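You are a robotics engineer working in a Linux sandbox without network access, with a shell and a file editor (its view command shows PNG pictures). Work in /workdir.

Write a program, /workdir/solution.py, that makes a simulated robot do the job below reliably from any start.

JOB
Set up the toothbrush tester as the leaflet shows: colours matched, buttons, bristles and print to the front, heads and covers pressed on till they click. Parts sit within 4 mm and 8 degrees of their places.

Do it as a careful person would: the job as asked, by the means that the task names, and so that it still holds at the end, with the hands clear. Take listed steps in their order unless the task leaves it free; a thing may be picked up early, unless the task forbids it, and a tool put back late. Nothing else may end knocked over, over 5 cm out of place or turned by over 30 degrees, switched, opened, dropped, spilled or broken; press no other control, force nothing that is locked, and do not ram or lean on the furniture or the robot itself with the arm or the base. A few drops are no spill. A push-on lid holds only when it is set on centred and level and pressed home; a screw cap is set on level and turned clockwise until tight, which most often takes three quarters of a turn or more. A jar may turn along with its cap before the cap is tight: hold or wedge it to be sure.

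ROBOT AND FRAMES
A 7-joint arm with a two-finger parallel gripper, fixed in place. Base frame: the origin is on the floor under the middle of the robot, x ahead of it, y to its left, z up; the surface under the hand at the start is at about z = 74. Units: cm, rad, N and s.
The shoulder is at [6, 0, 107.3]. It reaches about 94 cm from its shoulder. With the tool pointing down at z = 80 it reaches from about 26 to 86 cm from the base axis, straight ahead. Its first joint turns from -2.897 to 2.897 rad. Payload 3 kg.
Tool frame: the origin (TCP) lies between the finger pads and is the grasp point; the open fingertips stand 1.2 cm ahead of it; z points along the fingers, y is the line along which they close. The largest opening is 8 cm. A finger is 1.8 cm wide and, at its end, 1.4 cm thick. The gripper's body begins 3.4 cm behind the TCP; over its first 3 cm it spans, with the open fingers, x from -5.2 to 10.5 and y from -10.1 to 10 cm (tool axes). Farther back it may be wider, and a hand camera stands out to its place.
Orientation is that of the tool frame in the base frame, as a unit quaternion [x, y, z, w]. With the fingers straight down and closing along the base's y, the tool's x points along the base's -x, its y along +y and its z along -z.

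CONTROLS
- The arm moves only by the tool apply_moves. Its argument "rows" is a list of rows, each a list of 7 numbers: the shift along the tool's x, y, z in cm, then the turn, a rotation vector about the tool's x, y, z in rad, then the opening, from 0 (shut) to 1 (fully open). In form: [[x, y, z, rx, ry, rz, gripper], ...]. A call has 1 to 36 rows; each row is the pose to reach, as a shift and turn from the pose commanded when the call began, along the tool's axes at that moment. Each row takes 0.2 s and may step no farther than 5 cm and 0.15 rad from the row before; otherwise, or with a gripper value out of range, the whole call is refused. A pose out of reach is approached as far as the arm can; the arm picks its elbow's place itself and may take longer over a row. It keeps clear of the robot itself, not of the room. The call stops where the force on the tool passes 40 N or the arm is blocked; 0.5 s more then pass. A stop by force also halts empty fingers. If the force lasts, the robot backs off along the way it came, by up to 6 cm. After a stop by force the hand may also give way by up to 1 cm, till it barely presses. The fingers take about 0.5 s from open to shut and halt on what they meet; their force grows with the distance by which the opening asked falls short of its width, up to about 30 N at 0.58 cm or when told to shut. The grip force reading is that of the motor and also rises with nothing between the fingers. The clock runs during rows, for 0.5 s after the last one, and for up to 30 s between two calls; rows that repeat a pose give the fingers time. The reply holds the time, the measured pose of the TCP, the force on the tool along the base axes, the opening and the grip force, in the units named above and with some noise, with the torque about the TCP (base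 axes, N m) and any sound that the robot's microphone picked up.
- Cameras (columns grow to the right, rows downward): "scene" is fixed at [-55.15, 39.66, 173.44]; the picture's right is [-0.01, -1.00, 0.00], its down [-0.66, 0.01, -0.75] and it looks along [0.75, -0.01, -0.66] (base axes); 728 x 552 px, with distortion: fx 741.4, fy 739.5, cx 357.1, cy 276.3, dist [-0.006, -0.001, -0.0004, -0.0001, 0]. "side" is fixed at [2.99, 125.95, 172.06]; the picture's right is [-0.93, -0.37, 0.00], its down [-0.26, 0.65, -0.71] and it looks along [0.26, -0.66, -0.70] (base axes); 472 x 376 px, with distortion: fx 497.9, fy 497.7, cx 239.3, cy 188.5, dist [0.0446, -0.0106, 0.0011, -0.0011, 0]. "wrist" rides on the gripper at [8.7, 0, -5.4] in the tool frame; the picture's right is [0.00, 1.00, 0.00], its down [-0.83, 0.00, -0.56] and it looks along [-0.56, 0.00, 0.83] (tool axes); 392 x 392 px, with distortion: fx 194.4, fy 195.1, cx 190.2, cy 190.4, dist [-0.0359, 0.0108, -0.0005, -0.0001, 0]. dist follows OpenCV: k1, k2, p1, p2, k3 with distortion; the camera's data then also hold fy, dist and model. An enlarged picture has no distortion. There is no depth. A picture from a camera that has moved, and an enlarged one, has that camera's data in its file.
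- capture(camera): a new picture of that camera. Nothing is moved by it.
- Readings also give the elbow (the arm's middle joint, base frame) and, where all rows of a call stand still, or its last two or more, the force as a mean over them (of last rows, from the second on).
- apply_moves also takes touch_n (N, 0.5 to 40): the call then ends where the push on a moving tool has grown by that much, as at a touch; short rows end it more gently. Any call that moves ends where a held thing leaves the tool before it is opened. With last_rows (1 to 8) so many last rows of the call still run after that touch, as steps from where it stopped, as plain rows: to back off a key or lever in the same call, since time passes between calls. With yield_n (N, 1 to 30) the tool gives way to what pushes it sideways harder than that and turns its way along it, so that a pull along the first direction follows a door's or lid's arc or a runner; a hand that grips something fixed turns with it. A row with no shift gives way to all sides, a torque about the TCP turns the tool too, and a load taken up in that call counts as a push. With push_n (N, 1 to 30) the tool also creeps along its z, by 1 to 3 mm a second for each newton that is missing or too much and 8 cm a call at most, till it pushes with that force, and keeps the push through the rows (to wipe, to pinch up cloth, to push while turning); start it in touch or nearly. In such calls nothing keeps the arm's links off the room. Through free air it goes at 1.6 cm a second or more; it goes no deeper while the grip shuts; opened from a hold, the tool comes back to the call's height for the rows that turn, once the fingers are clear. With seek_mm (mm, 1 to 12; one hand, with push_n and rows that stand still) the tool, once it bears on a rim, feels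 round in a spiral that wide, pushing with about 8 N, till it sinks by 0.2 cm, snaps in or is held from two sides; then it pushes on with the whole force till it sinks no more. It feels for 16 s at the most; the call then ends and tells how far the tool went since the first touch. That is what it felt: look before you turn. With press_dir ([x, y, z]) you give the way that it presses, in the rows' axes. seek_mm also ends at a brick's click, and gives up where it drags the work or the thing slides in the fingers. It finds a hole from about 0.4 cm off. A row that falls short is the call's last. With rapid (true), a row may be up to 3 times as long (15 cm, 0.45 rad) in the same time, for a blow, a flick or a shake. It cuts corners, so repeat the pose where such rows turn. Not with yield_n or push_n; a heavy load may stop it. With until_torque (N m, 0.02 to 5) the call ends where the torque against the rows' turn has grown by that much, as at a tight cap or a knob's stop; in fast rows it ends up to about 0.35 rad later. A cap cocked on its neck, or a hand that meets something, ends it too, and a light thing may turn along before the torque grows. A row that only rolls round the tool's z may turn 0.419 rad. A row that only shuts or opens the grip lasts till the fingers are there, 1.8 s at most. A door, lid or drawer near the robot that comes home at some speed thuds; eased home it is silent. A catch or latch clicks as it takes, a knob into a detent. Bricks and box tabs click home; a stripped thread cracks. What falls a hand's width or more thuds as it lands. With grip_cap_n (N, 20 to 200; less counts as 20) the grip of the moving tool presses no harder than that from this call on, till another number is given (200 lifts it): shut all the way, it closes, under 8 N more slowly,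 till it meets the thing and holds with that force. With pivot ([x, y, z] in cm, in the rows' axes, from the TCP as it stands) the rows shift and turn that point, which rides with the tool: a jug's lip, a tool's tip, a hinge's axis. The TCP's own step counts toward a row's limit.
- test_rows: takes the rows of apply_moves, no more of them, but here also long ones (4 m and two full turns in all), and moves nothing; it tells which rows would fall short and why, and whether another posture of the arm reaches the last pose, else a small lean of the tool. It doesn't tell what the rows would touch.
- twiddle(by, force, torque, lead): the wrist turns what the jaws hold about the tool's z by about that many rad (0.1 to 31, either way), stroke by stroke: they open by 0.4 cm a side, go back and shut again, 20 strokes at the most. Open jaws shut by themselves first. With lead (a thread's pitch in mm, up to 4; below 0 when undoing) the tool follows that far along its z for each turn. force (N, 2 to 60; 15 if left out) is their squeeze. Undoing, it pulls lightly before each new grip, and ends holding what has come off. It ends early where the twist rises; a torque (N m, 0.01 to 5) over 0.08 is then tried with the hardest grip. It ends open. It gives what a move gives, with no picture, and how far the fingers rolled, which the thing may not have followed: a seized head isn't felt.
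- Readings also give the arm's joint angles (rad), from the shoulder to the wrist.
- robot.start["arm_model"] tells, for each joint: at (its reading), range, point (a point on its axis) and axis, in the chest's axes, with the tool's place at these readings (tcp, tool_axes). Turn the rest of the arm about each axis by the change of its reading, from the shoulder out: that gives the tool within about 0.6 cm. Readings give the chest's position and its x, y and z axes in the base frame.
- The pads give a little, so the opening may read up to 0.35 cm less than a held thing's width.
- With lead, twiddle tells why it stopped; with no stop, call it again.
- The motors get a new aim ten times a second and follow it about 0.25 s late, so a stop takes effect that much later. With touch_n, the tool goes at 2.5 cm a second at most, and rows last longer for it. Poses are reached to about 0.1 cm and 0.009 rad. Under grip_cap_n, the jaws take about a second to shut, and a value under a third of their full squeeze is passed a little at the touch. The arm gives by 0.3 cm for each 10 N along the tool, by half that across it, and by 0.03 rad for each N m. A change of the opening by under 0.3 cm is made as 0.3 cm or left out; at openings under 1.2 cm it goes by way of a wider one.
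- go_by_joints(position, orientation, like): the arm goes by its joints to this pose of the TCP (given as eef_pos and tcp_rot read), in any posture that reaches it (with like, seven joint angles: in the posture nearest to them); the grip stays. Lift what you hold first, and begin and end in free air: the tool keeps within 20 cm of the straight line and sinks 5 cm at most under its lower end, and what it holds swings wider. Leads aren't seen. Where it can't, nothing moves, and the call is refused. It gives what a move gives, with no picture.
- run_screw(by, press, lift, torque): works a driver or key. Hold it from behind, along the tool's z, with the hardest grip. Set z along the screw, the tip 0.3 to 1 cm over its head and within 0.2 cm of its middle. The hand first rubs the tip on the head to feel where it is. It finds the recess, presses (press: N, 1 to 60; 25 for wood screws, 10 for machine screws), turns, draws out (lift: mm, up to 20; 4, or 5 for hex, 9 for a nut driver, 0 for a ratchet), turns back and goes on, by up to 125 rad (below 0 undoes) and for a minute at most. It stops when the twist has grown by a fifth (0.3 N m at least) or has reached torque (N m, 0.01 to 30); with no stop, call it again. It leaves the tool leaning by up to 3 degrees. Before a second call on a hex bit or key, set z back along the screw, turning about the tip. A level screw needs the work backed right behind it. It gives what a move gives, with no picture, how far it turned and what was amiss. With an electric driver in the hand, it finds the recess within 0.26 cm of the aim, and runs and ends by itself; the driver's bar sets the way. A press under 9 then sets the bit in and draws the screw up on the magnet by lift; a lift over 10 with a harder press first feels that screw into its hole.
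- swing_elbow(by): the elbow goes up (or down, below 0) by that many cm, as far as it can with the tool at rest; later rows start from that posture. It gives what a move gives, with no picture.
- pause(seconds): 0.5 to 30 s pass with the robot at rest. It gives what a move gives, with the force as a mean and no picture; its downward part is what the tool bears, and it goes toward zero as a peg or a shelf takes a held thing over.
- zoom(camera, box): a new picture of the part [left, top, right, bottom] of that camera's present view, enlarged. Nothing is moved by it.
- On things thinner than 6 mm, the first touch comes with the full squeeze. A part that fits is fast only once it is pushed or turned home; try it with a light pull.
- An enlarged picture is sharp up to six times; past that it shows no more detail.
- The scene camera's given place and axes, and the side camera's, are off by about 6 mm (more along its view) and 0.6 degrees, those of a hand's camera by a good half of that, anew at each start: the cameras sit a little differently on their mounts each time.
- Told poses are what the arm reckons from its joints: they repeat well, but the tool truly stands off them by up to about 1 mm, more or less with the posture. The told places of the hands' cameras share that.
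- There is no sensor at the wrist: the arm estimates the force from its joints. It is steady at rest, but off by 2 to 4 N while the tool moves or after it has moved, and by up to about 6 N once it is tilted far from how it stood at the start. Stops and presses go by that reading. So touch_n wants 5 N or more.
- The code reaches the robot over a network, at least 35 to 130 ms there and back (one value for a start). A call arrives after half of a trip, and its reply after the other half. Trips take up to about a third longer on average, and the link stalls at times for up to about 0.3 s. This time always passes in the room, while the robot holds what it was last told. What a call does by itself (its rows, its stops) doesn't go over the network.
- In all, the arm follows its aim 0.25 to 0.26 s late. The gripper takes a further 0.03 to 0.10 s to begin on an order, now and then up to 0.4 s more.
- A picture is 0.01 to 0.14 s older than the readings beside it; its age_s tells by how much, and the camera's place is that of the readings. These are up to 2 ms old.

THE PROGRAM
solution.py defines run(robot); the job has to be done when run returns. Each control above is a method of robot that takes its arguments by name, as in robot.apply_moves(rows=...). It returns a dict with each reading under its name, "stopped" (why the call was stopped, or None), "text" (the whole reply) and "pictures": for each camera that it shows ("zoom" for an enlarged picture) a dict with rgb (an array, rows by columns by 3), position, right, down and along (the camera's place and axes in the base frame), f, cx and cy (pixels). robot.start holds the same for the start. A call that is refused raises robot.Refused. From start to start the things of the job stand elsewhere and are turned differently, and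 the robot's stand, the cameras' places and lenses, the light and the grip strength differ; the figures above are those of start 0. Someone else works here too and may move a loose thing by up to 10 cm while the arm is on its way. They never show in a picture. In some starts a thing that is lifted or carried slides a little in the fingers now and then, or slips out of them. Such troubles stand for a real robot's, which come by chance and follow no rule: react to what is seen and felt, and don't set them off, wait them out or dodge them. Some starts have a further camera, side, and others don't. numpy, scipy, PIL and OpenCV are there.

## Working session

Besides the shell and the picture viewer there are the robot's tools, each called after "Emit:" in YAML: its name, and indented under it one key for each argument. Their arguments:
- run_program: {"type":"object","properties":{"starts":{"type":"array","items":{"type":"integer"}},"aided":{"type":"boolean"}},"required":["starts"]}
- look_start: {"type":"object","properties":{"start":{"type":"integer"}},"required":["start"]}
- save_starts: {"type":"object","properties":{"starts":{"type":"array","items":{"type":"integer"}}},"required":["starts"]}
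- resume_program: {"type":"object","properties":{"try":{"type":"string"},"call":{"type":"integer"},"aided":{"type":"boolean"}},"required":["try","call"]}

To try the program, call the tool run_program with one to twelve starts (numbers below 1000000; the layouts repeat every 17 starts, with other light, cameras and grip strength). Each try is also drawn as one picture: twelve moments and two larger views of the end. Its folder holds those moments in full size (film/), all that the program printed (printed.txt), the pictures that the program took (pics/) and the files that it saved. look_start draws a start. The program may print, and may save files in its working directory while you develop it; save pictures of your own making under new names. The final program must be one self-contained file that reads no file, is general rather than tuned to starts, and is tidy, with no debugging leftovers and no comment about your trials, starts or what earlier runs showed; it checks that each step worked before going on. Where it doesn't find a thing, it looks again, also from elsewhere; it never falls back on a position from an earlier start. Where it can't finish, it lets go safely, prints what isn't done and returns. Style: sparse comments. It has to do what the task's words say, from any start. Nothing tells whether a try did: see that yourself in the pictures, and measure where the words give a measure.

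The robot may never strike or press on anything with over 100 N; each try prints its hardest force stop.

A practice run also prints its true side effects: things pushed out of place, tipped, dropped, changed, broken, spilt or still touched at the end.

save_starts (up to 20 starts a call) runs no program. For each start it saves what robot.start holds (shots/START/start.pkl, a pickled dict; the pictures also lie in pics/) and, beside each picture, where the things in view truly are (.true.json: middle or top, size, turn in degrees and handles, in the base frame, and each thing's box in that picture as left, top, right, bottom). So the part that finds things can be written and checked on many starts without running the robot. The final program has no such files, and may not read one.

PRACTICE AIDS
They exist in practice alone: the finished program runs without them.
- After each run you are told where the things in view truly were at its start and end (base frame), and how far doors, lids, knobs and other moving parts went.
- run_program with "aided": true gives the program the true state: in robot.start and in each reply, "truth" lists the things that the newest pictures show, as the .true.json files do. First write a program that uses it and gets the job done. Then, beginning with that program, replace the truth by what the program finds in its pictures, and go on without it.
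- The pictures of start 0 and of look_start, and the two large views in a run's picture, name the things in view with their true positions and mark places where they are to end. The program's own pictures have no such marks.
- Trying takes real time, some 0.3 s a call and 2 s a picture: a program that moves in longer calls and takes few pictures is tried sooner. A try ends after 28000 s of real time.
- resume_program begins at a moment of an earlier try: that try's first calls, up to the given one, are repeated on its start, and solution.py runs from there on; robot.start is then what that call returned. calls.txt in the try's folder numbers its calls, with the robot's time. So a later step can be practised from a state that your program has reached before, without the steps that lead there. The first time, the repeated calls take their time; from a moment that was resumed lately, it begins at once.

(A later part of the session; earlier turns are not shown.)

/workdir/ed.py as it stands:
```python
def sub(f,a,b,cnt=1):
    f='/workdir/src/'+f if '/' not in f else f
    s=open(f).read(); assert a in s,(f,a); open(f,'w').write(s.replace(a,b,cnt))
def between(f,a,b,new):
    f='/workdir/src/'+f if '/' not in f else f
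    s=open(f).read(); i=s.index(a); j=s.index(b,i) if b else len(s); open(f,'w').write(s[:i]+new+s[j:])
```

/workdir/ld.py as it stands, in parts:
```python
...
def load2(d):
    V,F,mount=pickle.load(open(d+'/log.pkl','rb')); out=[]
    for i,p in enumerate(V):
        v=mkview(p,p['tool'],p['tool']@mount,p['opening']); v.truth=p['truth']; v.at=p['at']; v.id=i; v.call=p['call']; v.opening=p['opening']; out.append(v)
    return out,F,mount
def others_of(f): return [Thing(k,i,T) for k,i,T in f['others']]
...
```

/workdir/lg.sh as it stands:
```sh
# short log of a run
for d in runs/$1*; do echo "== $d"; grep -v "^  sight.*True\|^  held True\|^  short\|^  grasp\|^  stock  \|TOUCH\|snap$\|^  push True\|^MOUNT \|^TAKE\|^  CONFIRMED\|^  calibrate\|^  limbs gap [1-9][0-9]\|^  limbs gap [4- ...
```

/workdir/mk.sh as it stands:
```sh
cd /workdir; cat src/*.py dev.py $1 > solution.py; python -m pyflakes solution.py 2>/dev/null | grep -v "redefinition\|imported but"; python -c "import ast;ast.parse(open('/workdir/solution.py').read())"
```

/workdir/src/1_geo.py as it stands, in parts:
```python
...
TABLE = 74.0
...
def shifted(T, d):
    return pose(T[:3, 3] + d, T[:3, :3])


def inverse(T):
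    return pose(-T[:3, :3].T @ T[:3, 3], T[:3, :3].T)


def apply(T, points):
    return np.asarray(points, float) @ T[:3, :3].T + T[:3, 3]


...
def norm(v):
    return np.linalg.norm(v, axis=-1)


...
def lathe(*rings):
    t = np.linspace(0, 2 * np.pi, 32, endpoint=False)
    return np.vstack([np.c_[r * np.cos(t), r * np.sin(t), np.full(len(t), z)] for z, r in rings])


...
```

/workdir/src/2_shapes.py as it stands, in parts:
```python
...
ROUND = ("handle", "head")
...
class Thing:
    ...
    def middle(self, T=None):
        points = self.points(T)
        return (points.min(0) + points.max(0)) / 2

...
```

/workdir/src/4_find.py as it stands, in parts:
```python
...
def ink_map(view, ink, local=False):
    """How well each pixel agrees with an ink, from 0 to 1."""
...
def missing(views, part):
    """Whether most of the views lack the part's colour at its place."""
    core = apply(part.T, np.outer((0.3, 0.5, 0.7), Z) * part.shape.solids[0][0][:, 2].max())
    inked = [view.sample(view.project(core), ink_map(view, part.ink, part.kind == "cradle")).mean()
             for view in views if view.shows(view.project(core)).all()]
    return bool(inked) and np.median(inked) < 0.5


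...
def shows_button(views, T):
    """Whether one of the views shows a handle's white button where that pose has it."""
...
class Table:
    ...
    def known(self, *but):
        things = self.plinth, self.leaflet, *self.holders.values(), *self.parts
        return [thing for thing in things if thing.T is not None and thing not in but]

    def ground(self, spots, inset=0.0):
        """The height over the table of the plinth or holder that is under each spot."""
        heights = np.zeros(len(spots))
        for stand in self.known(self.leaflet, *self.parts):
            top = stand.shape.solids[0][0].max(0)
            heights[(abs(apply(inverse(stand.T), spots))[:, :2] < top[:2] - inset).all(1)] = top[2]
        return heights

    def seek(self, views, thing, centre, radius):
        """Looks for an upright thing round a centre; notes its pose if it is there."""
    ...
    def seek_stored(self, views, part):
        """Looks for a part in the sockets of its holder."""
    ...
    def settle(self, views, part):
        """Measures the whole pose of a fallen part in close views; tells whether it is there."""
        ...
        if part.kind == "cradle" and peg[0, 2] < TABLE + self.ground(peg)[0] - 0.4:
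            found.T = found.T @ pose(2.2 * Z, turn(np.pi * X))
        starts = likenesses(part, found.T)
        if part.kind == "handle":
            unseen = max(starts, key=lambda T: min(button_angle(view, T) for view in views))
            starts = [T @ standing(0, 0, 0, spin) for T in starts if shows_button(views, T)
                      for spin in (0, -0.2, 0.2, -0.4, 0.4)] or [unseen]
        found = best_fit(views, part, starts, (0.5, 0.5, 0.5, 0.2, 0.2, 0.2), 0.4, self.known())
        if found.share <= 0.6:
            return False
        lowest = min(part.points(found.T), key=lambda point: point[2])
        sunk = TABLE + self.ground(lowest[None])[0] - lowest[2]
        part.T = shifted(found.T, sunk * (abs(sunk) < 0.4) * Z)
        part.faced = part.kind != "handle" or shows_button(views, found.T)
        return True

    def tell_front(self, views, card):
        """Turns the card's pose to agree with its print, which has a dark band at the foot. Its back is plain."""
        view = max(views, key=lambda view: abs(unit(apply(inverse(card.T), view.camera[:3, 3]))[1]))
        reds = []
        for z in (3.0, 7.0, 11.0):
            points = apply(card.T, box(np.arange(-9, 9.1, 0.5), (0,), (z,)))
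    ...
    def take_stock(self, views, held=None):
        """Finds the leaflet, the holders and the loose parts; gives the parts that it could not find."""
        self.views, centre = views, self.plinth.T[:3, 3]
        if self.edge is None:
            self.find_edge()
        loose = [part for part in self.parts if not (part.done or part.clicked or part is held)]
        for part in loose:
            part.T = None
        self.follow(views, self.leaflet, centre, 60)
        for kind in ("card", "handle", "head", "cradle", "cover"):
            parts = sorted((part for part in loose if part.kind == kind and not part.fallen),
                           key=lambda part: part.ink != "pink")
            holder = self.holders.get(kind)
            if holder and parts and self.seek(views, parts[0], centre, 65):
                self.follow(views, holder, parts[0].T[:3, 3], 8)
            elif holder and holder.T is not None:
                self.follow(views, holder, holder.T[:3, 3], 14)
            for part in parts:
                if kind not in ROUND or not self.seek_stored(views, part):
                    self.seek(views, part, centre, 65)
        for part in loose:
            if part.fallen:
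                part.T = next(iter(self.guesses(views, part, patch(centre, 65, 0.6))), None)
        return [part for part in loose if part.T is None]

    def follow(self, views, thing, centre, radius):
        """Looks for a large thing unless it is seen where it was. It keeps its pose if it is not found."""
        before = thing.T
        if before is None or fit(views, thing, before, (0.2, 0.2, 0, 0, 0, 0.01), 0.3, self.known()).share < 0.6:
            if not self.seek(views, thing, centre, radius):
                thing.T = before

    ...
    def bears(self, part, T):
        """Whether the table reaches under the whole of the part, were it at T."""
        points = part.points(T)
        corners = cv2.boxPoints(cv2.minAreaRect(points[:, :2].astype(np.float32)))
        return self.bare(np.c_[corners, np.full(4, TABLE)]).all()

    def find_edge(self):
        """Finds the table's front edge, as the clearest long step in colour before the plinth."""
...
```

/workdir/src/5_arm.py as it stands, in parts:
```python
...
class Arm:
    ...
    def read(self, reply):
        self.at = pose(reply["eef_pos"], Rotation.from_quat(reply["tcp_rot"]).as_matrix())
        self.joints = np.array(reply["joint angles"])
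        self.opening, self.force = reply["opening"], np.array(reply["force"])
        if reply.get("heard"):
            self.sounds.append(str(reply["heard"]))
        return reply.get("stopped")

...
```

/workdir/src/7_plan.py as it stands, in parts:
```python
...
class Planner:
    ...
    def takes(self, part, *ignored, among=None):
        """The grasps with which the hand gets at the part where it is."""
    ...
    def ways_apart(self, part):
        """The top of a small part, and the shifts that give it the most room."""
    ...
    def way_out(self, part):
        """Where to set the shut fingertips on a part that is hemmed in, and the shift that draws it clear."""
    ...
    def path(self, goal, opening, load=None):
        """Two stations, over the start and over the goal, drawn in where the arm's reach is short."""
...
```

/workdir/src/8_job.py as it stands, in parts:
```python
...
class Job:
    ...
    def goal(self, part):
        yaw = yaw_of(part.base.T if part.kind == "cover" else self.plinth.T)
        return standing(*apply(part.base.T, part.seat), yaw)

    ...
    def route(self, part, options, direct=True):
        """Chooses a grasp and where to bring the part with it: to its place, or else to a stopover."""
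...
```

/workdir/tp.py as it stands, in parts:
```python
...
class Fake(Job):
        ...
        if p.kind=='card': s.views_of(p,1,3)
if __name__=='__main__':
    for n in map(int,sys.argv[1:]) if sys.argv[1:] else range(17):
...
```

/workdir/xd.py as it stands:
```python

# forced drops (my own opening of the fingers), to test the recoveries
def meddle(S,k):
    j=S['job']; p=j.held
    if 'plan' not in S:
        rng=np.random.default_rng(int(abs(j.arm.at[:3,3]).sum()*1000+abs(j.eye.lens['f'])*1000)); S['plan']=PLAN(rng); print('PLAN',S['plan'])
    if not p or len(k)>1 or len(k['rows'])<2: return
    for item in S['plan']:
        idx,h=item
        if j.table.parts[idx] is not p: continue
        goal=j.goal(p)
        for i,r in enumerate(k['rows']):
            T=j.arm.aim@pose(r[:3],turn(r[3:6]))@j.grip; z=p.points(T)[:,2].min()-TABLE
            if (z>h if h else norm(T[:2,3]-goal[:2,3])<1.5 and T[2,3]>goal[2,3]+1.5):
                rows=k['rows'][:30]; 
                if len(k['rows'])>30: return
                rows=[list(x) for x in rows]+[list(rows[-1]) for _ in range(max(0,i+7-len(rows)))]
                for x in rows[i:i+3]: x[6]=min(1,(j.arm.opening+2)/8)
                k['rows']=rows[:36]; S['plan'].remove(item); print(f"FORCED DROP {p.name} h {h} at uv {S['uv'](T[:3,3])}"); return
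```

```bash
cd /workdir; for s in 342 343 344 345; do sh lg.sh 035_start$s 150 22; done
```

```text
== runs/035_start342
PLAN [(np.int64(6), 9), (np.int64(8), 9)]
FORCED DROP teal head h 9 at uv [ -7.7 -12.1  11.5]
the teal head slipped out
SURVEY call 195
  stock teal head err [ 19.85 -27.16  -0.05] yaw 44.0 tilt 0.0/0; teal cover err [-20.12  27.11   0.05] yaw -8.0 tilt 0.0/0 share 1.00 v63
the teal head is not where it seemed to be
SURVEY call 224
  stock teal cover err [-20.15  27.15   0.05] yaw -7.7 tilt 0.0/0 share 0.99 v71
FORCED DROP black head h 9 at uv [  7.9 -10.1  11.5]
the black head slipped out
SURVEY call 327
  held False op 0.3 slip [ 0.    0.04 -0.  ] [0.07 0.   0.07] err [-0.1   0.14 -0.  ] yaw 0.3 tilt 0.2/0 share 0.80 v128
SURVEY call 526
END calls 544 t 932.0 done 13
== runs/035_start343
PLAN [(np.int64(6), 18), (np.int64(7), 18)]
  limbs gap 2.7 dev 0.4 q [ 1.38  0.85 -0.03  1.61  0.04  0.68 -3.07]
FORCED DROP teal head h 18 at uv [ -8.  -10.2  19.7]
   [190] {} uv [ -7.9 -10.2  26.3] F [0.5, 0.5, 0.3] op 0.0  thud
the teal head slipped out
SURVEY call 190
  stock teal head err [ 20.93 -27.21  -0.05] yaw 45.0 tilt 0.0/0; teal cover err [-20.22  27.63   0.05] yaw -4.5 tilt 0.0/0 share 1.00 v61
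the teal head is not where it seemed to be
SURVEY call 218
  stock teal head None; teal cover err [-20.38  27.71   0.05] yaw 40.4 tilt 0.0/0 share 1.00 v69
FORCED DROP pink head h 18 at uv [  0.1 -10.2  19.8]
   [309] {} uv [ -0.1 -10.2  26.4] F [2.1, -1.0, -2.0] op 0.0  thud
the pink head slipped out
SURVEY call 309
  stock pink head err [ 18.23 -28.41  -0.05] yaw 47.0 tilt 0.0/0; pink cover err [-18.75  28.93   0.05] yaw -15.5 tilt 0.0/0 share 1.00 v91
the pink head is not where it seemed to be
SURVEY call 338
  stock pink head err [ 17.62 -26.8   -1.79] yaw 62.0 tilt 106.0/0; pink cover err [-18.91  28.9    0.05] yaw -15.5 tilt 0.0/0 share 1.00 v99
the pink head is not where it seemed to be
SURVEY call 368
  stock pink cover err [-18.49  28.65   0.05] yaw 30.1 tilt 0.0/0 share 1.00 v107
  examined err [-15.02  31.7    0.12] yaw -19.2 tilt 3.8/0 up [0.03 0.06 1.  ] uv [ 0.5 -5.4  1.1] share 0.76 v132
== runs/035_start344
PLAN [(np.int64(8), 13), (np.int64(7), 18)]
FORCED DROP pink head h 18 at uv [  0.1 -10.1  19.7]
   [226] {} uv [  0.1 -10.   26.4] F [0.4, -0.7, 0.4] op 0.0  thud
the pink head slipped out
SURVEY call 226
  stock pink head err [ 18.87 -21.56  -0.05] yaw 45.0 tilt 0.0/0; pink cover err [-18.95  21.57   0.05] yaw -34.9 tilt 0.0/0; black cover err [-0.3   
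the pink head is not where it seemed to be
SURVEY call 253
  stock pink cover err [-18.98  21.77   0.05] yaw 9.1 tilt 0.0/0 share 1.00 v79
FORCED DROP black head h 13 at uv [  7.7 -10.2  14.6]
   [324] {} uv [  7.7 -10.1  26.4] F [0.3, -1.0, -0.5] op 0.0  thud
the black head slipped out
SURVEY call 324
  examined err [ 0.   -0.01  0.08] yaw -0.1 tilt 86.1/86 up [-0.6   0.8   0.07] uv [  9.7 -13.    0.9] share 0.99 v98
SET_DOWN black head call 363 t 602.2
SURVEY call 542
END calls 560 t 946.5 done 13
== runs/035_start345
PLAN [(np.int64(8), 13), (np.int64(6), 18)]
  sight cradle False err [-0.97 -7.55  0.  ] yaw 3.2 tilt 0.0/0 share 0.13 v28
the cradle is not where it seemed to be
SURVEY call 100
  stock teal cover err [-0.54  0.47  0.05] yaw 24.1 tilt 0.0/0 share 0.99 v36
FORCED DROP teal head h 18 at uv [ -7.6 -10.2  19.7]
   [224] {} uv [ -7.7 -10.1  26.3] F [0.3, -1.6, -1.3] op 0.0  thud
the teal head slipped out
SURVEY call 224
  examined err [-0.03  0.03 -0.02] yaw 55.5 tilt 91.0/91 up [-1.   -0.03 -0.02] uv [ -2.5 -10.4   0.7] share 0.97 v78
FREE teal head call 253 t 416.6
DRAG teal head call 253 t 416.6
   !! teal brush head [37.9, 41.4, 74.7] 57.0 -> [36.2, 39.8, 74.7] -42.0 tilt 91 uv [ -2.5 -12.7   0.7]
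  examined err [-0.04 -0.02 -0.01] yaw 74.8 tilt 90.6/91 up [ 1.    0.04 -0.01] uv [ -2.6 -12.7   0.7] share 0.99 v81
FREE teal head call 268 t 450.4
DRAG teal head call 268 t 450.4
   !! teal brush head [36.2, 39.7, 74.7] -132.0 -> [34.5, 38.1, 74.7] 136.0 tilt 91 uv [ -2.5 -15.1   0.7]
  examined err [ 0.04  0.03 -0.02] yaw 64.9 tilt 90.9/91 up [-1.   -0.04 -0.02] uv [ -2.5 -15.1   0.7] share 0.98 v84
FORCED DROP black head h 13 at uv [  7.8 -10.1  14.6]
   [357] {} uv [  7.8 -10.   26.4] F [3.0, -2.7, -0.6] op 0.0  thud
the black head slipped out
SURVEY call 357
```

```bash
cd /workdir; cat rs.py | head -40; cat > /tmp/a.py <<'E'
import sys; sys.path.insert(0,'/workdir')
from tp import *
def state(d,which=0,kind='head'):
    V,F,m=load2(d); n=int(d.split('start')[-1])%17; j=Fake(n); t=j.table; del t.bare
    fs=[i for i,f in enumerate(F) if tuple(f['slack'])==(1,1,0.2,0.02,0.02,0.1) and f['kind']==kind]
    f=F[fs[which]]; O=others_of(f)
    for th in [t.plinth,t.leaflet,*t.holders.values(),*t.parts]:
        c=[o for o in O if (o.kind,o.ink)==(th.kind,th.ink)]; th.T=c[0].T if c else None
        if c: O.remove(c[0])
    p=[x for x in t.parts if (x.kind,x.ink)==(f['kind'],f['ink'])][0]; p.T=f['T0']; p.fallen=True
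    for x in t.parts[:t.parts.index(p)]: x.done=True
    wide=[v for v in V[:f['views'][0]] if v.f<200][-5:]; t.views=wide; t.find_edge(); t.settle([V[k] for k in f['views']],p)
    j.arm.at=j.arm.aim=V[f['views'][-1]].at; return j,p,V
if __name__=='__main__':
  for d in ('runs/035_start340','runs/035_start341'):
    j,p,V=state(d,1); P=j.planner; iv=inverse(j.plinth.T)
    print(d,'mid',apply(iv,p.middle()),'axis',iv[:3,:3]@p.T[:3,2],'takes',len(P.takes(p)))
    print([(o.name,apply(iv,o.middle())[:2].round()) for o in j.table.known(p) if norm(o.middle()-p.middle())<25])
    top,ways=P.ways_apart(p); print('top',apply(iv,top),'ways',[iv[:3,:3]@w for w in ways])
    print([int(j.table.bears(p,shifted(p.T,w))) for w in lathe((0,4.5))[::2]], P.way_out(p))
    print('route',j.route(p,P.takes(p)))
E
cp /tmp/a.py st.py; python st.py
```

```text
# rebuild an offline state from a run's logged fit:  from rs import *; j,p=state(run,viewid,kind,ink)
from tp import *
def state(run,vid,kind,ink):
    V,F,m=load2(run); n=int(run.split('start')[-1])%17; j=Fake(n); t=j.table
    f=max([f for f in F if f['views'][-1]==vid and (f['kind'],f['ink'])==(kind,ink)][-8:],key=lambda f:f['share'])
    pool=list(f['others']); p=None
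    for th in [t.plinth,t.leaflet,*t.holders.values(),*t.parts]:
        x=[o for o in pool if o[:2]==(th.kind,th.ink)]
        if x: th.T=x[0][2]; pool=[o for o in pool if o is not x[0]]
        elif (th.kind,th.ink)==(kind,ink): p=th
    for q in t.parts: q.done=q is not p and q.base is not None and norm(q.T[:3,3]-j.goal(q)[:3,3])<.6
    p.T=f['T']; p.fallen=True; P=t.plinth.T
    j.arm.at=pose((55*np.cos(j.arm.bearing(P)),55*np.sin(j.arm.bearing(P)),114),down(j.arm.bearing(P)+np.pi)); j.arm.aim=j.arm.at.copy()
    return j,p
def plot(j,fn='v/a.png',k=9):
    im=np.full((50*k,90*k,3),255,np.uint8); P=inverse(j.plinth.T)
    for th in j.table.known():
        for pc in th.pieces():
            q=apply(P,pc)[:,:2]; cv2.polylines(im,[cv2.convexHull(((q*(1,-1)+(45,25))*k).astype(np.int32))],True,{'teal':(150,150,0),'pink':(150,0,255)}.get(th.ink,(0,0,0)),1)
    cv2.imwrite(fn,im)
runs/035_start340 mid [ -1.06  -11.118   0.864] axis [ 0.985  0.155 -0.079] takes 0
[('plinth', array([-0.,  0.])), ('cradle', array([-8., -1.])), ('cradle', array([-0., -1.])), ('cradle', array([ 8., -1.])), ('teal handle', array([-8., -1.])), ('pink handle', array([-0., -1.])), ('black handle', array([ 8., -1.])), ('pink head', array([21., -7.])), ('teal cover', array([ -3., -12.])), ('black cover', array([ 15., -19.]))]
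top [ -3.632 -11.564   1.581] ways [array([ 0.009, -4.5  ,  0.   ]), array([ 1.73 , -4.154,  0.   ]), array([ 3.188, -3.176,  0.   ])]
[1, 0, 0, 0, 1, 1, 0, 0, 1, 1, 1, 1, 1, 1, 0, 0] None
route None
runs/035_start341 mid [ -2.382 -11.535   0.656] axis [ 0.975  0.224 -0.   ] takes 0
[('plinth', array([ 0., -0.])), ('cradle', array([-8., -1.])), ('cradle', array([-0., -1.])), ('cradle', array([ 8., -1.])), ('teal handle', array([-8., -1.])), ('pink handle', array([-0., -1.])), ('black handle', array([ 8., -1.])), ('pink head', array([18., -5.])), ('teal cover', array([ -5., -13.])), ('black cover', array([ 19., -17.]))]
top [ -4.735 -12.067   1.337] ways [array([ 1.713, -4.161,  0.   ]), array([-0.01, -4.5 ,  0.  ]), array([ 4.154, -1.731,  0.   ])]
[1, 0, 0, 0, 1, 1, 0, 0, 1, 1, 1, 1, 1, 1, 0, 0] None
route None
```

```bash
cd /workdir; grep -n "" runs/035_start343/out.txt | sed -n '/pink head slipped/,$p' | grep -v "held True\|TOUCH\|snap$\|push True\|grasp \[" | cut -c1-200 | head -60; sh lg.sh 035_start345 150 60 | tail -12
```

```text
120:the pink head slipped out
121:SURVEY call 309
122:  stock pink head err [ 18.23 -28.41  -0.05] yaw 47.0 tilt 0.0/0; pink cover err [-18.75  28.93   0.05] yaw -15.5 tilt 0.0/0 share 1.00 v91
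123:TAKE pink head call 328 t 553.3
124:the pink head is not where it seemed to be
125:SURVEY call 338
126:  stock pink head err [ 17.62 -26.8   -1.79] yaw 62.0 tilt 106.0/0; pink cover err [-18.91  28.9    0.05] yaw -15.5 tilt 0.0/0 share 1.00 v99
127:TAKE pink head call 358 t 607.6
128:the pink head is not where it seemed to be
129:SURVEY call 368
130:  stock pink cover err [-18.49  28.65   0.05] yaw 30.1 tilt 0.0/0 share 1.00 v107
131:TAKE pink head call 388 t 660.3
132:  examined err [-0.01  0.01 -0.04] yaw 0.6 tilt 0.3/0 up [ 0.   -0.01  1.  ] uv [ -0.  -10.    3.5] share 0.98 v110
133:  sight pink head True err [ 0.   -0.01 -0.04] yaw 0.4 tilt 0.3/0 share 0.96 v111
136:MOUNT pink head call 406 t 695.5
139:  sight pink handle True err [ 0.02 -0.01  0.07] yaw 0.2 tilt 0.0/0 share 0.99 v115
143:  sight pink head True err [-0.06  0.04  0.01] yaw 0.3 tilt 0.3/0 share 0.99 v116
144:  CONFIRMED pink head err [-0.06  0.04  0.01] yaw 0.3 tilt 0.3/0 share 0.99 v116
145:TAKE black head call 427 t 728.4
146:  sight black head True err [ 0.12  0.05 -0.04] yaw 0.2 tilt 0.0/0 share 0.97 v117
149:MOUNT black head call 436 t 744.9
152:  sight black handle True err [-0.02 -0.02  0.  ] yaw -0.2 tilt 0.1/0 share 0.81 v121
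156:  sight black head True err [-0.02 -0.01  0.01] yaw 0.0 tilt 0.6/0 share 0.98 v122
157:  CONFIRMED black head err [-0.02 -0.01  0.01] yaw 0.0 tilt 0.6/0 share 0.98 v122
158:TAKE teal cover call 459 t 776.4
159:  sight teal cover True err [-0.01  0.05  0.05] yaw 0.5 tilt 0.0/0 share 0.99 v123
162:MOUNT teal cover call 468 t 791.8
165:  sight teal head True err [-0.09 -0.07  0.04] yaw -0.2 tilt 1.1/0 share 0.95 v127
169:  sight teal cover True err [ 0.07 -0.04  0.05] yaw -0.3 tilt 0.1/0 share 0.95 v129
170:  CONFIRMED teal cover err [ 0.07 -0.04  0.05] yaw -0.3 tilt 0.1/0 share 0.95 v129
171:TAKE pink cover call 488 t 821.1
172:  examined err [-15.02  31.7    0.12] yaw -19.2 tilt 3.8/0 up [0.03 0.06 1.  ] uv [ 0.5 -5.4  1.1] share 0.76 v132
173:FREE pink cover call 500 t 841.8
174:the pink cover is hemmed in
175:SURVEY call 500
176:  stock  share 1.00 v137
177:TAKE pink cover call 519 t 884.5
178:  sight pink cover True err [ 0.05 -0.03  0.05] yaw -0.2 tilt 0.0/0 share 0.98 v138
179:  sight pink cover True err [0.03 0.03 0.05] yaw 0.2 tilt 0.0/0 share 0.99 v139
182:MOUNT pink cover call 529 t 908.2
185:  sight pink head True err [0.07 0.04 0.01] yaw -0.0 tilt 0.3/0 share 0.98 v143
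189:  sight pink cover True err [ 0.05 -0.    0.11] yaw -0.1 tilt 0.1/0 share 0.94 v144
190:  CONFIRMED pink cover err [ 0.05 -0.    0.11] yaw -0.1 tilt 0.1/0 share 0.94 v144
191:TAKE black cover call 548 t 937.7
192:  sight black cover True err [0.05 0.03 0.05] yaw -0.2 tilt 0.0/0 share 0.92 v145
193:  sight black cover True err [0.05 0.04 0.05] yaw -0.0 tilt 0.0/0 share 0.88 v146
196:MOUNT black cover call 559 t 958.5
199:  sight black head True err [-0.02 -0.01  0.01] yaw 0.2 tilt 0.7/0 share 0.97 v150
203:  sight black cover True err [ 0.07 -0.03  0.07] yaw -0.0 tilt 0.1/0 share 0.97 v151
204:  CONFIRMED black cover err [ 0.07 -0.03  0.07] yaw -0.0 tilt 0.1/0 share 0.97 v151
205:TAKE card call 578 t 986.3
206:  examined err [ 0.06 -0.03  0.02] yaw -0.1 tilt 0.2/0 up [0. 0. 1.] uv [25.7 10.1  7.4] share 1.00 v153
207:  sight card True err [ 0.04 -0.01  0.02] yaw -0.1 tilt 0.2/0 share 0.91 v154
210:SET_DOWN card call 592 t 1022.1
213:REGRIP card call 597 t 1039.1
214:  held False op 0.31 slip [-0.   -0.   -0.03] [-0.    0.02 -0.  ] err [-0.05  0.06  0.02] yaw -0.0 tilt 0.2/0 share 0.90 v157
215:MOUNT_CARD card call 602 t 1048.0
217:  sight plinth True err [-0.01 -0.06  0.08] yaw -0.3 tilt 0.0/0 share 1.00 v159
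219:  sight plinth True err [ 0.01 -0.04  0.07] yaw -0.1 tilt 0.0/0 share 1.00 v161
221:  CONFIRMED card err [ 0.06 -0.06 -0.  ] yaw 0.0 tilt 1.5/1 share 0.99 v164
DRAG teal head call 268 t 450.4
   !! teal brush head [36.2, 39.7, 74.7] -132.0 -> [34.5, 38.1, 74.7] 136.0 tilt 91 uv [ -2.5 -15.1   0.7]
  examined err [ 0.04  0.03 -0.02] yaw 64.9 tilt 90.9/91 up [-1.   -0.04 -0.02] uv [ -2.5 -15.1   0.7] share 0.98 v84
FORCED DROP black head h 13 at uv [  7.8 -10.1  14.6]
   [357] {} uv [  7.8 -10.   26.4] F [3.0, -2.7, -0.6] op 0.0  thud
the black head slipped out
SURVEY call 357
  held False op 0.31 slip [-0.05 -0.   -0.05] [-0.06 -0.03 -0.08] err [-0.13  0.03  0.09] yaw 0.5 tilt 0.1/0 share 0.70 v140
  held False op 0.31 slip [-0.01  0.   -0.05] [-0.05  0.01 -0.12] err [-0.12  0.02  0.13] yaw -0.0 tilt 7.5/7 share 0.83 v141
  held False op 0.31 slip [-0.02  0.   -0.05] [-0.1   0.   -0.16] err [-0.07  0.03  0.07] yaw -0.1 tilt 7.3/7 share 0.85 v143
SURVEY call 552
END calls 570 t 1022.4 done 13
```

```bash
cd /workdir; cat > /tmp/e.py <<'E'
import sys; sys.path.insert(0,'/workdir')
from ed import *
sub('4_find.py','''        for part in loose:
            part.T = None
        self.follow(''','''        before = {part: part.T for part in loose}
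        for part in loose:
            part.T = None
        self.follow(''')
sub('4_find.py','''                if kind not in ROUND or not self.seek_stored(views, part):
                    self.seek(views, part, centre, 65)
''','''                if kind in ROUND and self.seek_stored(views, part):
                    continue
                if kind == "card" or before[part] is None or not self.seek(views, part, before[part][:3, 3], 0.9):
                    self.seek(views, part, centre, 65)
''')
sub('4_find.py','''        if found.share <= 0.6:
            return False
''','''        middle = part.middle(found.T)
        if found.share <= 0.6 or middle[2] < TABLE + self.ground(middle[None], 0.2)[0] - 0.3:
            return False
''')
sub('4_find.py','''        part.faced = part.kind != "handle" or shows_button(views, found.T)
        return True
''','''        part.faced = part.kind != "handle" or shows_button(views, found.T)
        # One end of a fallen part can pass for a cover of its colour.
        for other in self.parts:
            if other is not part and other.ink == part.ink and other.T is not None and not other.done:
                if other.kind == "cover" and norm(apply(part.T, part.shape.skin) - other.middle()).min() < 0.8:
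                    other.refuted, other.T = (*other.refuted, other.middle()), None
        return True
''')
E
python /tmp/e.py; cat > /tmp/a.py <<'E'
import sys; sys.path.insert(0,'/workdir')
from tp import *
# replay of the first survey after each slip, starting from the things as last believed
for d in sys.argv[1:]:
    V,F,m=load2(d); n=int(d.split('start')[-1])%17; txt=open(d+'/out.txt').read().split('\n')
    slips=[(l.split()[1:-2],int([x for x in txt[i:] if x.startswith('SURVEY')][0].split()[-1])) for i,l in enumerate(txt) if l.endswith('slipped out')]
    for name,call in slips[:3]:
        j=Fake(n); t=j.table; del t.bare
        f=[f for f in F if f['kind']=='plinth' and tuple(f['slack'])==(0.2,0.2,0,0,0,0.01) and V[f['views'][0]].call>call][0]
        O=others_of(f); t.plinth.T=f['T0']; vs=[V[k] for k in f['views']]
        for th in [t.leaflet,*t.holders.values(),*t.parts]:
            c=[o for o in O if (o.kind,o.ink)==(th.kind,th.ink)]; th.T=c[0].T if c else None
            if c: O.remove(c[0])
        for q in t.parts:
            q.done=q.T is not None and (norm(q.T[:3,3]-j.goal(q)[:3,3])<.8 if q.base.T is not None else False) or q.kind=='cradle' and q.T is not None and q.T[2,3]>76
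            q.fallen=q.T is None
        t.take_stock(vs); tr=[x for v in vs for x in v.truth]; out=[]
        for q in t.parts:
            if q.done: 
                if q.kind!='card' and not any(o.base is q and o.done for o in t.parts) and missing(vs,q): out.append('MISSING '+q.name)
                continue
            c=[x for k,i,x in tr if (k,i)==(q.kind,q.ink)]
            e=min([norm((x['centre']-q.middle())[:2]) for x in c],default=-1) if q.T is not None else 99
            if q.fallen or e>1 or e<0: out.append(f"{q.name}{'*'*q.fallen} {e:.1f}")
        print(d[5:],*name,'|',*out,flush=True); ink_map.cache_clear()
E
cp /tmp/a.py tsv.py; export OMP_NUM_THREADS=1 OPENBLAS_NUM_THREADS=1; (for d in runs/035* runs/034_start32[345]; do timeout 200 python tsv.py $d; done > /tmp/a.txt 2>&1 & for d in runs/024_start22[1-7] runs/030_start30[27] runs/034_start331; do timeout 200 python tsv.py $d; done > /tmp/b.txt 2>&1; wait); cat /tmp/a.txt /tmp/b.txt | cut -c1-150
```

```text
035_start340 teal head | teal head* 1.1
035_start340 black head | black head* 41.8
035_start340 card | teal head 2.1 teal cover 31.6 card* 0.5
035_start341 teal head | teal head* 0.2
035_start341 pink head | teal head 2.2 pink head* 1.0
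035_start342 teal head | teal head* 0.2
035_start342 black head | black head* 0.4
035_start343 teal head | teal head* 0.6
035_start343 pink head | pink head* 0.6
035_start344 pink head | pink head* 0.3
035_start344 black head | black head* 0.3
035_start345 teal head | teal head* 0.4
035_start345 black head | black head* 0.4
034_start323 teal cover | teal cover* 0.2
034_start323 pink cover | pink cover* 0.3
034_start323 black cover | black cover* 0.4
034_start324 teal cover | teal cover* 2.9
034_start324 pink cover | pink cover* 0.1
034_start324 black cover | black cover* 0.4
034_start325 cradle | cradle* 0.2
034_start325 teal head | teal head* 0.8
034_start325 pink head | MISSING cradle teal handle 3.1 pink handle 1.7 teal head 18.5 pink head* 40.9 teal cover 99.0
024_start221 cradle | cradle* 0.5
024_start221 pink handle | pink handle* 0.7
024_start221 black head | black head* 0.9
024_start222 cradle | cradle* 0.2
024_start222 black handle | black handle* 2.2
024_start222 black handle | black handle* 2.3
024_start223 cradle | cradle* 0.2
024_start223 cradle | cradle* 0.3
024_start223 black handle | black handle* 0.4
024_start224 cradle | cradle* 0.2
024_start224 teal handle | teal handle* 0.1
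024_start224 teal head | teal head* 0.6
024_start225 cradle | cradle* 0.2
024_start225 pink handle | pink handle* 0.6
024_start225 black head | black head* 0.2
024_start226 cradle | cradle* 0.4
024_start226 teal handle | teal handle* 1.7
024_start226 pink head | pink head* 0.5
024_start227 cradle | cradle* 0.0
024_start227 teal handle | teal handle* 0.6
024_start227 black head | black head* 1.2
030_start302 cradle | cradle* 0.1
030_start302 pink head | pink head* 99.0
030_start302 card | pink head* 99.0 card* 0.9
030_start307 cradle | cradle* 0.2
030_start307 card | card* 0.2
034_start331 black handle | black handle* 1.7
034_start331 teal cover | teal cover* 1.0
034_start331 teal cover | teal cover* 0.3
```

```bash
cd /workdir; cat > xd5.py <<'E'
def PLAN(rng): return [(int(rng.integers(6)),[5,9][rng.integers(2)]),(6+int(rng.integers(3)),[9,13,18,0][rng.integers(4)]),(9+int(rng.integers(3)),[4.2,9,0][rng.integers(3)])]
E
sh mk.sh "xd.py xd5.py"
```

```text
(no output)
```

Emit:
run_program:
  starts: [340,341,346,347,348,349,350,351]
  aided: true

```text
start 340: the program ran to its end; ended at 1121 s after 607 calls; force stops 0; side effects: none; picture: runs/036_start340/film.png
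truly, at the start (base frame, cm): brush cradle middle [19.9, 72.7, 75.6], turned 100.0 degrees; teal toothbrush handle middle [16.9, 53.7, 82.0], turned -41.0 degrees; brush cradle middle [27.2, 28.5, 75.6], turned -135.0 degrees; pink toothbrush handle middle [21.6, 49.6, 82.0], turned -41.0 degrees; brush cradle middle [14.1, 39.4, 75.6], turned -120.0 degrees; black toothbrush handle middle [12.2, 57.8, 82.0], turned -41.0 degrees; back card middle [68.6, 30.7, 81.4], turned -39.0 degrees; teal brush head middle [58.0, 12.2, 78.7], turned -44.0 degrees; teal head cover middle [49.8, 9.8, 75.0], turned 73.0 degrees; pink brush head middle [50.0, 19.8, 78.7], turned -44.0 degrees; pink head cover middle [62.7, 8.3, 75.0], turned -60.0 degrees; black brush head middle [54.0, 16.0, 78.7], turned -44.0 degrees; black head cover middle [36.6, 16.0, 75.0], turned -72.0 degrees; head holder middle [54.1, 16.1, 75.3], turned -44.0 degrees; poster holder middle [68.6, 30.7, 75.3], turned -39.0 degrees; tester plinth middle [40.0, 40.0, 75.5], turned -45.0 degrees
truly, at the end (base frame, cm): brush cradle middle [39.1, 39.1, 77.9], turned 135.0 degrees; teal toothbrush handle middle [33.6, 44.6, 85.9], turned -45.0 degrees; brush cradle middle [33.6, 44.6, 77.9], turned -45.0 degrees; pink toothbrush handle middle [39.1, 39.1, 85.9], turned -45.0 degrees; brush cradle middle [44.6, 33.6, 77.9], turned 135.0 degrees; black toothbrush handle middle [44.6, 33.6, 85.9], turned -45.0 degrees; back card middle [43.3, 43.3, 82.2], turned -45.0 degrees; teal brush head middle [33.5, 44.5, 95.0], turned -46.0 degrees; teal head cover middle [33.4, 44.4, 97.6], turned 44.0 degrees; pink brush head middle [39.1, 39.1, 95.0], turned -46.0 degrees; pink head cover middle [38.9, 38.9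, 97.6], turned 44.0 degrees; black brush head middle [44.6, 33.6, 95.0], turned -46.0 degrees; black head cover middle [44.4, 33.4, 97.6], turned -46.0 degrees; head holder middle [54.1, 16.1, 75.3], turned -44.0 degrees; poster holder middle [68.6, 30.7, 75.3], turned -39.0 degrees

start 341: the program ran to its end; ended at 1073 s after 600 calls; force stops 0; side effects: none; picture: runs/036_start341/film.png
truly, at the start (base frame, cm): brush cradle middle [26.0, 39.2, 75.6], turned 178.0 degrees; teal toothbrush handle middle [25.7, 72.6, 82.0], turned -65.0 degrees; brush cradle middle [32.7, 31.5, 75.6], turned -11.0 degrees; pink toothbrush handle middle [28.3, 67.0, 82.0], turned -65.0 degrees; brush cradle middle [5.8, 75.8, 75.6], turned 61.0 degrees; black toothbrush handle middle [23.0, 78.2, 82.0], turned -65.0 degrees; back card middle [64.8, 40.4, 81.4], turned -42.0 degrees; teal brush head middle [55.1, 22.0, 78.7], turned -56.0 degrees; teal head cover middle [47.9, 19.5, 75.0], turned -46.0 degrees; pink brush head middle [49.0, 31.2, 78.7], turned -56.0 degrees; pink head cover middle [45.7, 14.4, 75.0], turned -27.0 degrees; black brush head middle [52.1, 26.6, 78.7], turned -56.0 degrees; black head cover middle [41.2, 22.1, 75.0], turned -47.0 degrees; tester plinth middle [40.0, 47.0, 75.5], turned -45.0 degrees; handle holder middle [25.7, 72.6, 75.7], turned -65.0 degrees; head holder middle [52.1, 26.7, 75.3], turned -56.0 degrees
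truly, at the end (base frame, cm): brush cradle middle [33.6, 51.7, 77.9], turned 135.0 degrees; teal toothbrush handle middle [33.6, 51.8, 85.9], turned -45.0 degrees; brush cradle middle [39.1, 46.2, 77.9], turned -45.0 degrees; pink toothbrush handle middle [39.1, 46.3, 85.9], turned -45.0 degrees; brush cradle middle [44.6, 40.7, 77.9], turned 135.0 degrees; black toothbrush handle middle [44.7, 40.7, 85.9], turned -46.0 degrees; back card middle [43.4, 50.4, 82.2], turned -45.0 degrees; teal brush head middle [33.5, 51.7, 95.0], turned -45.0 degrees; teal head cover middle [33.4, 51.6, 97.6], turned 135.0 degrees; pink brush head middle [39.0, 46.2, 95.0], turned -45.0 degrees; pink head cover middle [38.9, 46.1, 97.6], turned 45.0 degrees; black brush head middle [44.6, 40.6, 95.0], turned -45.0 degrees; black head cover middle [44.4, 40.5, 97.6], turned -45.0 degrees; head holder middle [52.2, 26.7, 75.3], turned -56.0 degrees; poster holder middle [64.8, 40.4, 75.3], turned -42.0 degrees

start 346: the program ran to its end; ended at 1995 s after 876 calls; force stops 0; side effects: none; picture: runs/036_start346/film.png
truly, at the start (base frame, cm): brush cradle middle [7.4, 61.0, 75.6], turned -22.0 degrees; teal toothbrush handle middle [23.4, 74.4, 82.0], turned -49.0 degrees; brush cradle middle [17.9, 44.2, 75.6], turned 169.0 degrees; pink toothbrush handle middle [27.5, 69.8, 82.0], turned -49.0 degrees; brush cradle middle [34.6, 30.2, 75.6], turned 159.0 degrees; black toothbrush handle middle [19.3, 79.1, 82.0], turned -49.0 degrees; back card middle [67.2, 30.0, 81.4], turned -39.0 degrees; teal brush head middle [62.2, 21.6, 78.7], turned -19.0 degrees; teal head cover middle [46.3, 31.1, 75.0], turned -75.0 degrees; pink brush head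 middle [51.8, 25.2, 78.7], turned -19.0 degrees; pink head cover middle [49.4, 17.3, 75.0], turned -140.0 degrees; black brush head middle [57.0, 23.4, 78.7], turned -19.0 degrees; black head cover middle [35.8, 23.4, 75.0], turned -20.0 degrees; handle holder middle [23.4, 74.4, 75.7], turned -49.0 degrees
truly, at the end (base frame, cm): brush cradle middle [44.6, 40.7, 77.9], turned -45.0 degrees; teal toothbrush handle middle [33.6, 51.7, 85.9], turned -46.0 degrees; brush cradle middle [39.2, 46.2, 77.9], turned 135.0 degrees; pink toothbrush handle middle [39.2, 46.2, 85.9], turned -45.0 degrees; brush cradle middle [33.6, 51.7, 77.9], turned -45.0 degrees; black toothbrush handle middle [44.6, 40.7, 85.9], turned -45.0 degrees; back card middle [19.1, 50.0, 75.9], turned 38.0 degrees; teal brush head middle [33.6, 51.6, 95.0], turned -45.0 degrees; teal head cover middle [33.4, 51.5, 97.6], turned -136.0 degrees; pink brush head middle [39.1, 46.1, 95.0], turned -45.0 degrees; pink head cover middle [39.0, 45.9, 97.6], turned -45.0 degrees; black brush head middle [44.5, 40.7, 95.0], turned -45.0 degrees; black head cover middle [44.4, 40.5, 97.6], turned 135.0 degrees; handle holder middle [23.4, 74.4, 75.7], turned -49.0 degrees

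start 347: the program ran to its end; ended at 1800 s after 966 calls; force stops 0; side effects: tb pink cover on the floor; picture: runs/036_start347/film.png
truly, at the start (base frame, cm): brush cradle middle [20.8, 55.2, 75.6], turned -33.0 degrees; teal toothbrush handle middle [27.6, 74.1, 82.0], turned -48.0 degrees; brush cradle middle [42.8, 61.6, 75.6], turned -116.0 degrees; pink toothbrush handle middle [31.7, 69.5, 82.0], turned -48.0 degrees; brush cradle middle [26.4, 35.1, 75.6], turned -98.0 degrees; black toothbrush handle middle [23.5, 78.7, 82.0], turned -48.0 degrees; back card middle [69.7, 32.0, 81.4], turned -26.0 degrees; teal brush head middle [59.4, 23.3, 78.7], turned -49.0 degrees; teal head cover middle [42.0, 19.6, 75.0], turned -16.0 degrees; pink brush head middle [52.2, 31.6, 78.7], turned -49.0 degrees; pink head cover middle [66.4, 18.5, 75.0], turned -57.0 degrees; black brush head middle [55.8, 27.5, 78.7], turned -49.0 degrees; black head cover middle [45.4, 27.1, 75.0], turned -65.0 degrees; head holder middle [55.9, 27.6, 75.3], turned -49.0 degrees
truly, at the end (base frame, cm): brush cradle middle [44.6, 40.7, 77.9], turned -45.0 degrees; teal toothbrush handle middle [33.6, 51.7, 85.9], turned -45.0 degrees; brush cradle middle [33.6, 51.7, 77.9], turned -45.0 degrees; pink toothbrush handle middle [39.1, 46.3, 85.9], turned -45.0 degrees; brush cradle middle [39.1, 46.2, 77.9], turned -45.0 degrees; black toothbrush handle middle [44.6, 40.7, 85.9], turned -46.0 degrees; back card middle [43.0, 50.1, 82.2], turned -45.0 degrees; teal brush head middle [33.5, 51.6, 95.0], turned -45.0 degrees; teal head cover middle [33.4, 51.5, 97.6], turned 45.0 degrees; pink brush head middle [39.0, 46.2, 95.0], turned -45.0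 degrees; pink head cover middle [7.2, 117.5, 0.9], turned -40.0 degrees; black brush head middle [44.5, 40.6, 95.0], turned -45.0 degrees; black head cover middle [44.4, 40.5, 97.6], turned -136.0 degrees; tester plinth middle [39.9, 47.0, 75.5], turned -45.0 degrees

start 348: the program ran to its end; ended at 1607 s after 797 calls; force stops 0; side effects: none; picture: runs/036_start348/film.png
truly, at the start (base frame, cm): brush cradle middle [28.8, 40.4, 75.6], turned -111.0 degrees; teal toothbrush handle middle [22.8, 66.7, 82.0], turned -24.0 degrees; brush cradle middle [7.1, 66.7, 75.6], turned 52.0 degrees; pink toothbrush handle middle [28.5, 64.2, 82.0], turned -24.0 degrees; brush cradle middle [33.3, 83.9, 75.6], turned -123.0 degrees; black toothbrush handle middle [17.1, 69.2, 82.0], turned -24.0 degrees; back card middle [67.2, 30.0, 81.4], turned -63.0 degrees; teal brush head middle [57.5, 22.8, 78.7], turned -37.0 degrees; teal head cover middle [40.6, 19.5, 75.0], turned -27.0 degrees; pink brush head middle [48.7, 29.5, 78.7], turned -37.0 degrees; pink head cover middle [46.5, 12.7, 75.0], turned -163.0 degrees; black brush head middle [53.1, 26.1, 78.7], turned -37.0 degrees; black head cover middle [43.9, 24.6, 75.0], turned -67.0 degrees; tester plinth middle [40.0, 47.0, 75.5], turned -45.0 degrees; handle holder middle [22.8, 66.7, 75.7], turned -24.0 degrees
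truly, at the end (base frame, cm): brush cradle middle [39.1, 46.2, 77.9], turned 135.0 degrees; teal toothbrush handle middle [33.6, 51.8, 85.9], turned -45.0 degrees; brush cradle middle [44.6, 40.7, 77.9], turned -45.0 degrees; pink toothbrush handle middle [39.1, 46.3, 85.9], turned -45.0 degrees; brush cradle middle [33.6, 51.7, 77.9], turned -45.0 degrees; black toothbrush handle middle [44.6, 40.7, 85.9], turned -45.0 degrees; back card middle [43.3, 50.5, 82.2], turned -45.0 degrees; teal brush head middle [33.5, 51.7, 95.0], turned -45.0 degrees; teal head cover middle [33.4, 51.6, 97.6], turned 136.0 degrees; pink brush head middle [39.0, 46.2, 95.0], turned -45.0 degrees; pink head cover middle [38.9, 46.0, 97.6], turned -136.0 degrees; black brush head middle [44.5, 40.6, 95.0], turned -45.0 degrees; black head cover middle [44.4, 40.5, 97.6], turned -45.0 degrees; head holder middle [53.2, 26.2, 75.3], turned -37.0 degrees; poster holder middle [67.2, 30.0, 75.3], turned -63.0 degrees

start 349: the program ran to its end; ended at 2341 s after 1057 calls; force stops 3, the hardest at 40 N; side effects: none; picture: runs/036_start349/film.png
truly, at the start (base frame, cm): brush cradle middle [58.2, 2.1, 75.6], turned -127.0 degrees; teal toothbrush handle middle [52.7, -15.4, 82.0], turned -119.0 degrees; brush cradle middle [36.6, -14.7, 75.6], turned 108.0 degrees; pink toothbrush handle middle [49.7, -20.9, 82.0], turned -119.0 degrees; brush cradle middle [64.8, -29.3, 75.6], turned 52.0 degrees; black toothbrush handle middle [55.7, -10.0, 82.0], turned -119.0 degrees; back card middle [31.5, -63.3, 81.4], turned -137.0 degrees; teal brush head middle [15.5, -61.4, 78.7], turned -126.0 degrees; teal head cover middle [18.0, -36.9, 75.0], turned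 -104.0 degrees; pink brush head middle [22.0, -52.5, 78.7], turned -126.0 degrees; pink head cover middle [15.4, -47.5, 75.0], turned 25.0 degrees; black brush head middle [18.7, -57.0, 78.7], turned -126.0 degrees; black head cover middle [18.6, -28.4, 75.0], turned -13.0 degrees; handle holder middle [52.7, -15.4, 75.7], turned -119.0 degrees; tester plinth middle [36.4, -36.4, 75.5], turned -135.0 degrees
truly, at the end (base frame, cm): brush cradle middle [30.0, -41.1, 77.9], turned 45.0 degrees; teal toothbrush handle middle [41.2, -30.1, 85.9], turned -135.0 degrees; brush cradle middle [35.6, -35.6, 77.9], turned 45.0 degrees; pink toothbrush handle middle [35.6, -35.6, 85.9], turned -135.0 degrees; brush cradle middle [41.1, -30.1, 77.9], turned 45.0 degrees; black toothbrush handle middle [30.0, -41.1, 85.9], turned -135.0 degrees; back card middle [39.6, -39.7, 82.2], turned -135.0 degrees; teal brush head middle [41.1, -30.0, 95.0], turned -135.0 degrees; teal head cover middle [40.9, -29.9, 97.6], turned -45.0 degrees; pink brush head middle [2.5, -53.4, 74.7], turned 175.0 degrees; pink head cover middle [15.4, -47.5, 75.0], turned 25.0 degrees; black brush head middle [29.9, -41.1, 95.0], turned -135.0 degrees; black head cover middle [29.8, -40.9, 97.6], turned -44.0 degrees; head holder middle [18.8, -57.0, 75.3], turned -126.0 degrees

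start 350: the program ran to its end; ended at 909 s after 522 calls; force stops 0; side effects: none; picture: runs/036_start350/film.png
truly, at the start (base frame, cm): brush cradle middle [11.2, 62.0, 75.6], turned -68.0 degrees; teal toothbrush handle middle [17.4, 72.3, 82.0], turned -39.0 degrees; brush cradle middle [-3.7, 70.5, 75.6], turned 47.0 degrees; pink toothbrush handle middle [22.3, 68.4, 82.0], turned -39.0 degrees; brush cradle middle [20.1, 47.1, 75.6], turned 154.0 degrees; black toothbrush handle middle [12.6, 76.2, 82.0], turned -39.0 degrees; back card middle [61.7, 38.8, 81.4], turned -45.0 degrees; teal brush head middle [57.1, 27.9, 78.7], turned -42.0 degrees; teal head cover middle [43.0, 31.5, 75.0], turned -55.0 degrees; pink brush head middle [49.0, 35.3, 78.7], turned -42.0 degrees; pink head cover middle [51.3, 18.6, 75.0], turned -13.0 degrees; black brush head middle [53.1, 31.6, 78.7], turned -42.0 degrees; black head cover middle [38.3, 28.4, 75.0], turned 107.0 degrees; tester plinth middle [36.4, 50.6, 75.5], turned -45.0 degrees; handle holder middle [17.4, 72.3, 75.7], turned -39.0 degrees
truly, at the end (base frame, cm): brush cradle middle [35.6, 49.8, 77.9], turned -45.0 degrees; teal toothbrush handle middle [30.0, 55.3, 85.9], turned -45.0 degrees; brush cradle middle [41.1, 44.2, 77.9], turned -45.0 degrees; pink toothbrush handle middle [35.5, 49.8, 85.9], turned -45.0 degrees; brush cradle middle [30.0, 55.3, 77.9], turned 135.0 degrees; black toothbrush handle middle [41.1, 44.2, 85.9], turned -45.0 degrees; back card middle [39.5, 53.7, 82.2], turned -45.0 degrees; teal brush head middle [29.9, 55.2, 95.0], turned -45.0 degrees; teal head cover middle [29.8, 55.1, 97.6], turned 135.0 degrees; pink brush head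 middle [35.5, 49.7, 95.0], turned -45.0 degrees; pink head cover middle [35.3, 49.6, 97.6], turned 45.0 degrees; black brush head middle [41.0, 44.2, 95.0], turned -45.0 degrees; black head cover middle [40.9, 44.0, 97.6], turned 45.0 degrees; head holder middle [53.1, 31.6, 75.3], turned -42.0 degrees; poster holder middle [61.7, 38.8, 75.3], turned -45.0 degrees

start 351: the program ran to its end; ended at 1590 s after 834 calls; force stops 0; side effects: none; picture: runs/036_start351/film.png
truly, at the start (base frame, cm): brush cradle middle [4.9, 63.4, 75.6], turned -144.0 degrees; teal toothbrush handle middle [28.7, 66.2, 82.0], turned -15.0 degrees; brush cradle middle [35.9, 25.1, 75.6], turned 38.0 degrees; pink toothbrush handle middle [34.7, 64.6, 82.0], turned -15.0 degrees; brush cradle middle [16.1, 58.5, 75.6], turned 137.0 degrees; black toothbrush handle middle [22.7, 67.7, 82.0], turned -15.0 degrees; back card middle [70.7, 28.4, 81.4], turned -41.0 degrees; teal brush head middle [64.4, 14.6, 78.7], turned -53.0 degrees; teal head cover middle [51.3, 12.9, 75.0], turned -109.0 degrees; pink brush head middle [57.8, 23.4, 78.7], turned -53.0 degrees; pink head cover middle [54.9, 6.8, 75.0], turned -59.0 degrees; black brush head middle [61.1, 19.0, 78.7], turned -53.0 degrees; black head cover middle [50.8, 26.8, 75.0], turned -77.0 degrees; head holder middle [61.2, 19.1, 75.3], turned -53.0 degrees; poster holder middle [70.7, 28.4, 75.3], turned -41.0 degrees; tester plinth middle [40.0, 40.0, 75.5], turned -45.0 degrees
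truly, at the end (base frame, cm): brush cradle middle [44.6, 33.6, 77.9], turned 135.0 degrees; teal toothbrush handle middle [33.6, 44.7, 85.9], turned -45.0 degrees; brush cradle middle [33.6, 44.7, 77.9], turned 135.0 degrees; pink toothbrush handle middle [39.1, 39.2, 85.9], turned -45.0 degrees; brush cradle middle [39.1, 39.2, 77.9], turned 135.0 degrees; black toothbrush handle middle [44.6, 33.7, 85.9], turned -45.0 degrees; back card middle [43.4, 43.4, 82.2], turned -45.0 degrees; teal brush head middle [33.5, 44.6, 95.0], turned -45.0 degrees; teal head cover middle [33.4, 44.5, 97.6], turned -135.0 degrees; pink brush head middle [39.0, 39.1, 95.0], turned -45.0 degrees; pink head cover middle [38.9, 39.0, 97.6], turned 46.0 degrees; black brush head middle [40.7, 34.7, 77.7], turned 135.0 degrees; black head cover middle [50.8, 26.8, 75.0], turned -77.0 degrees; head holder middle [61.2, 19.0, 75.3], turned -53.0 degrees; poster holder middle [70.7, 28.4, 75.3], turned -41.0 degrees
```

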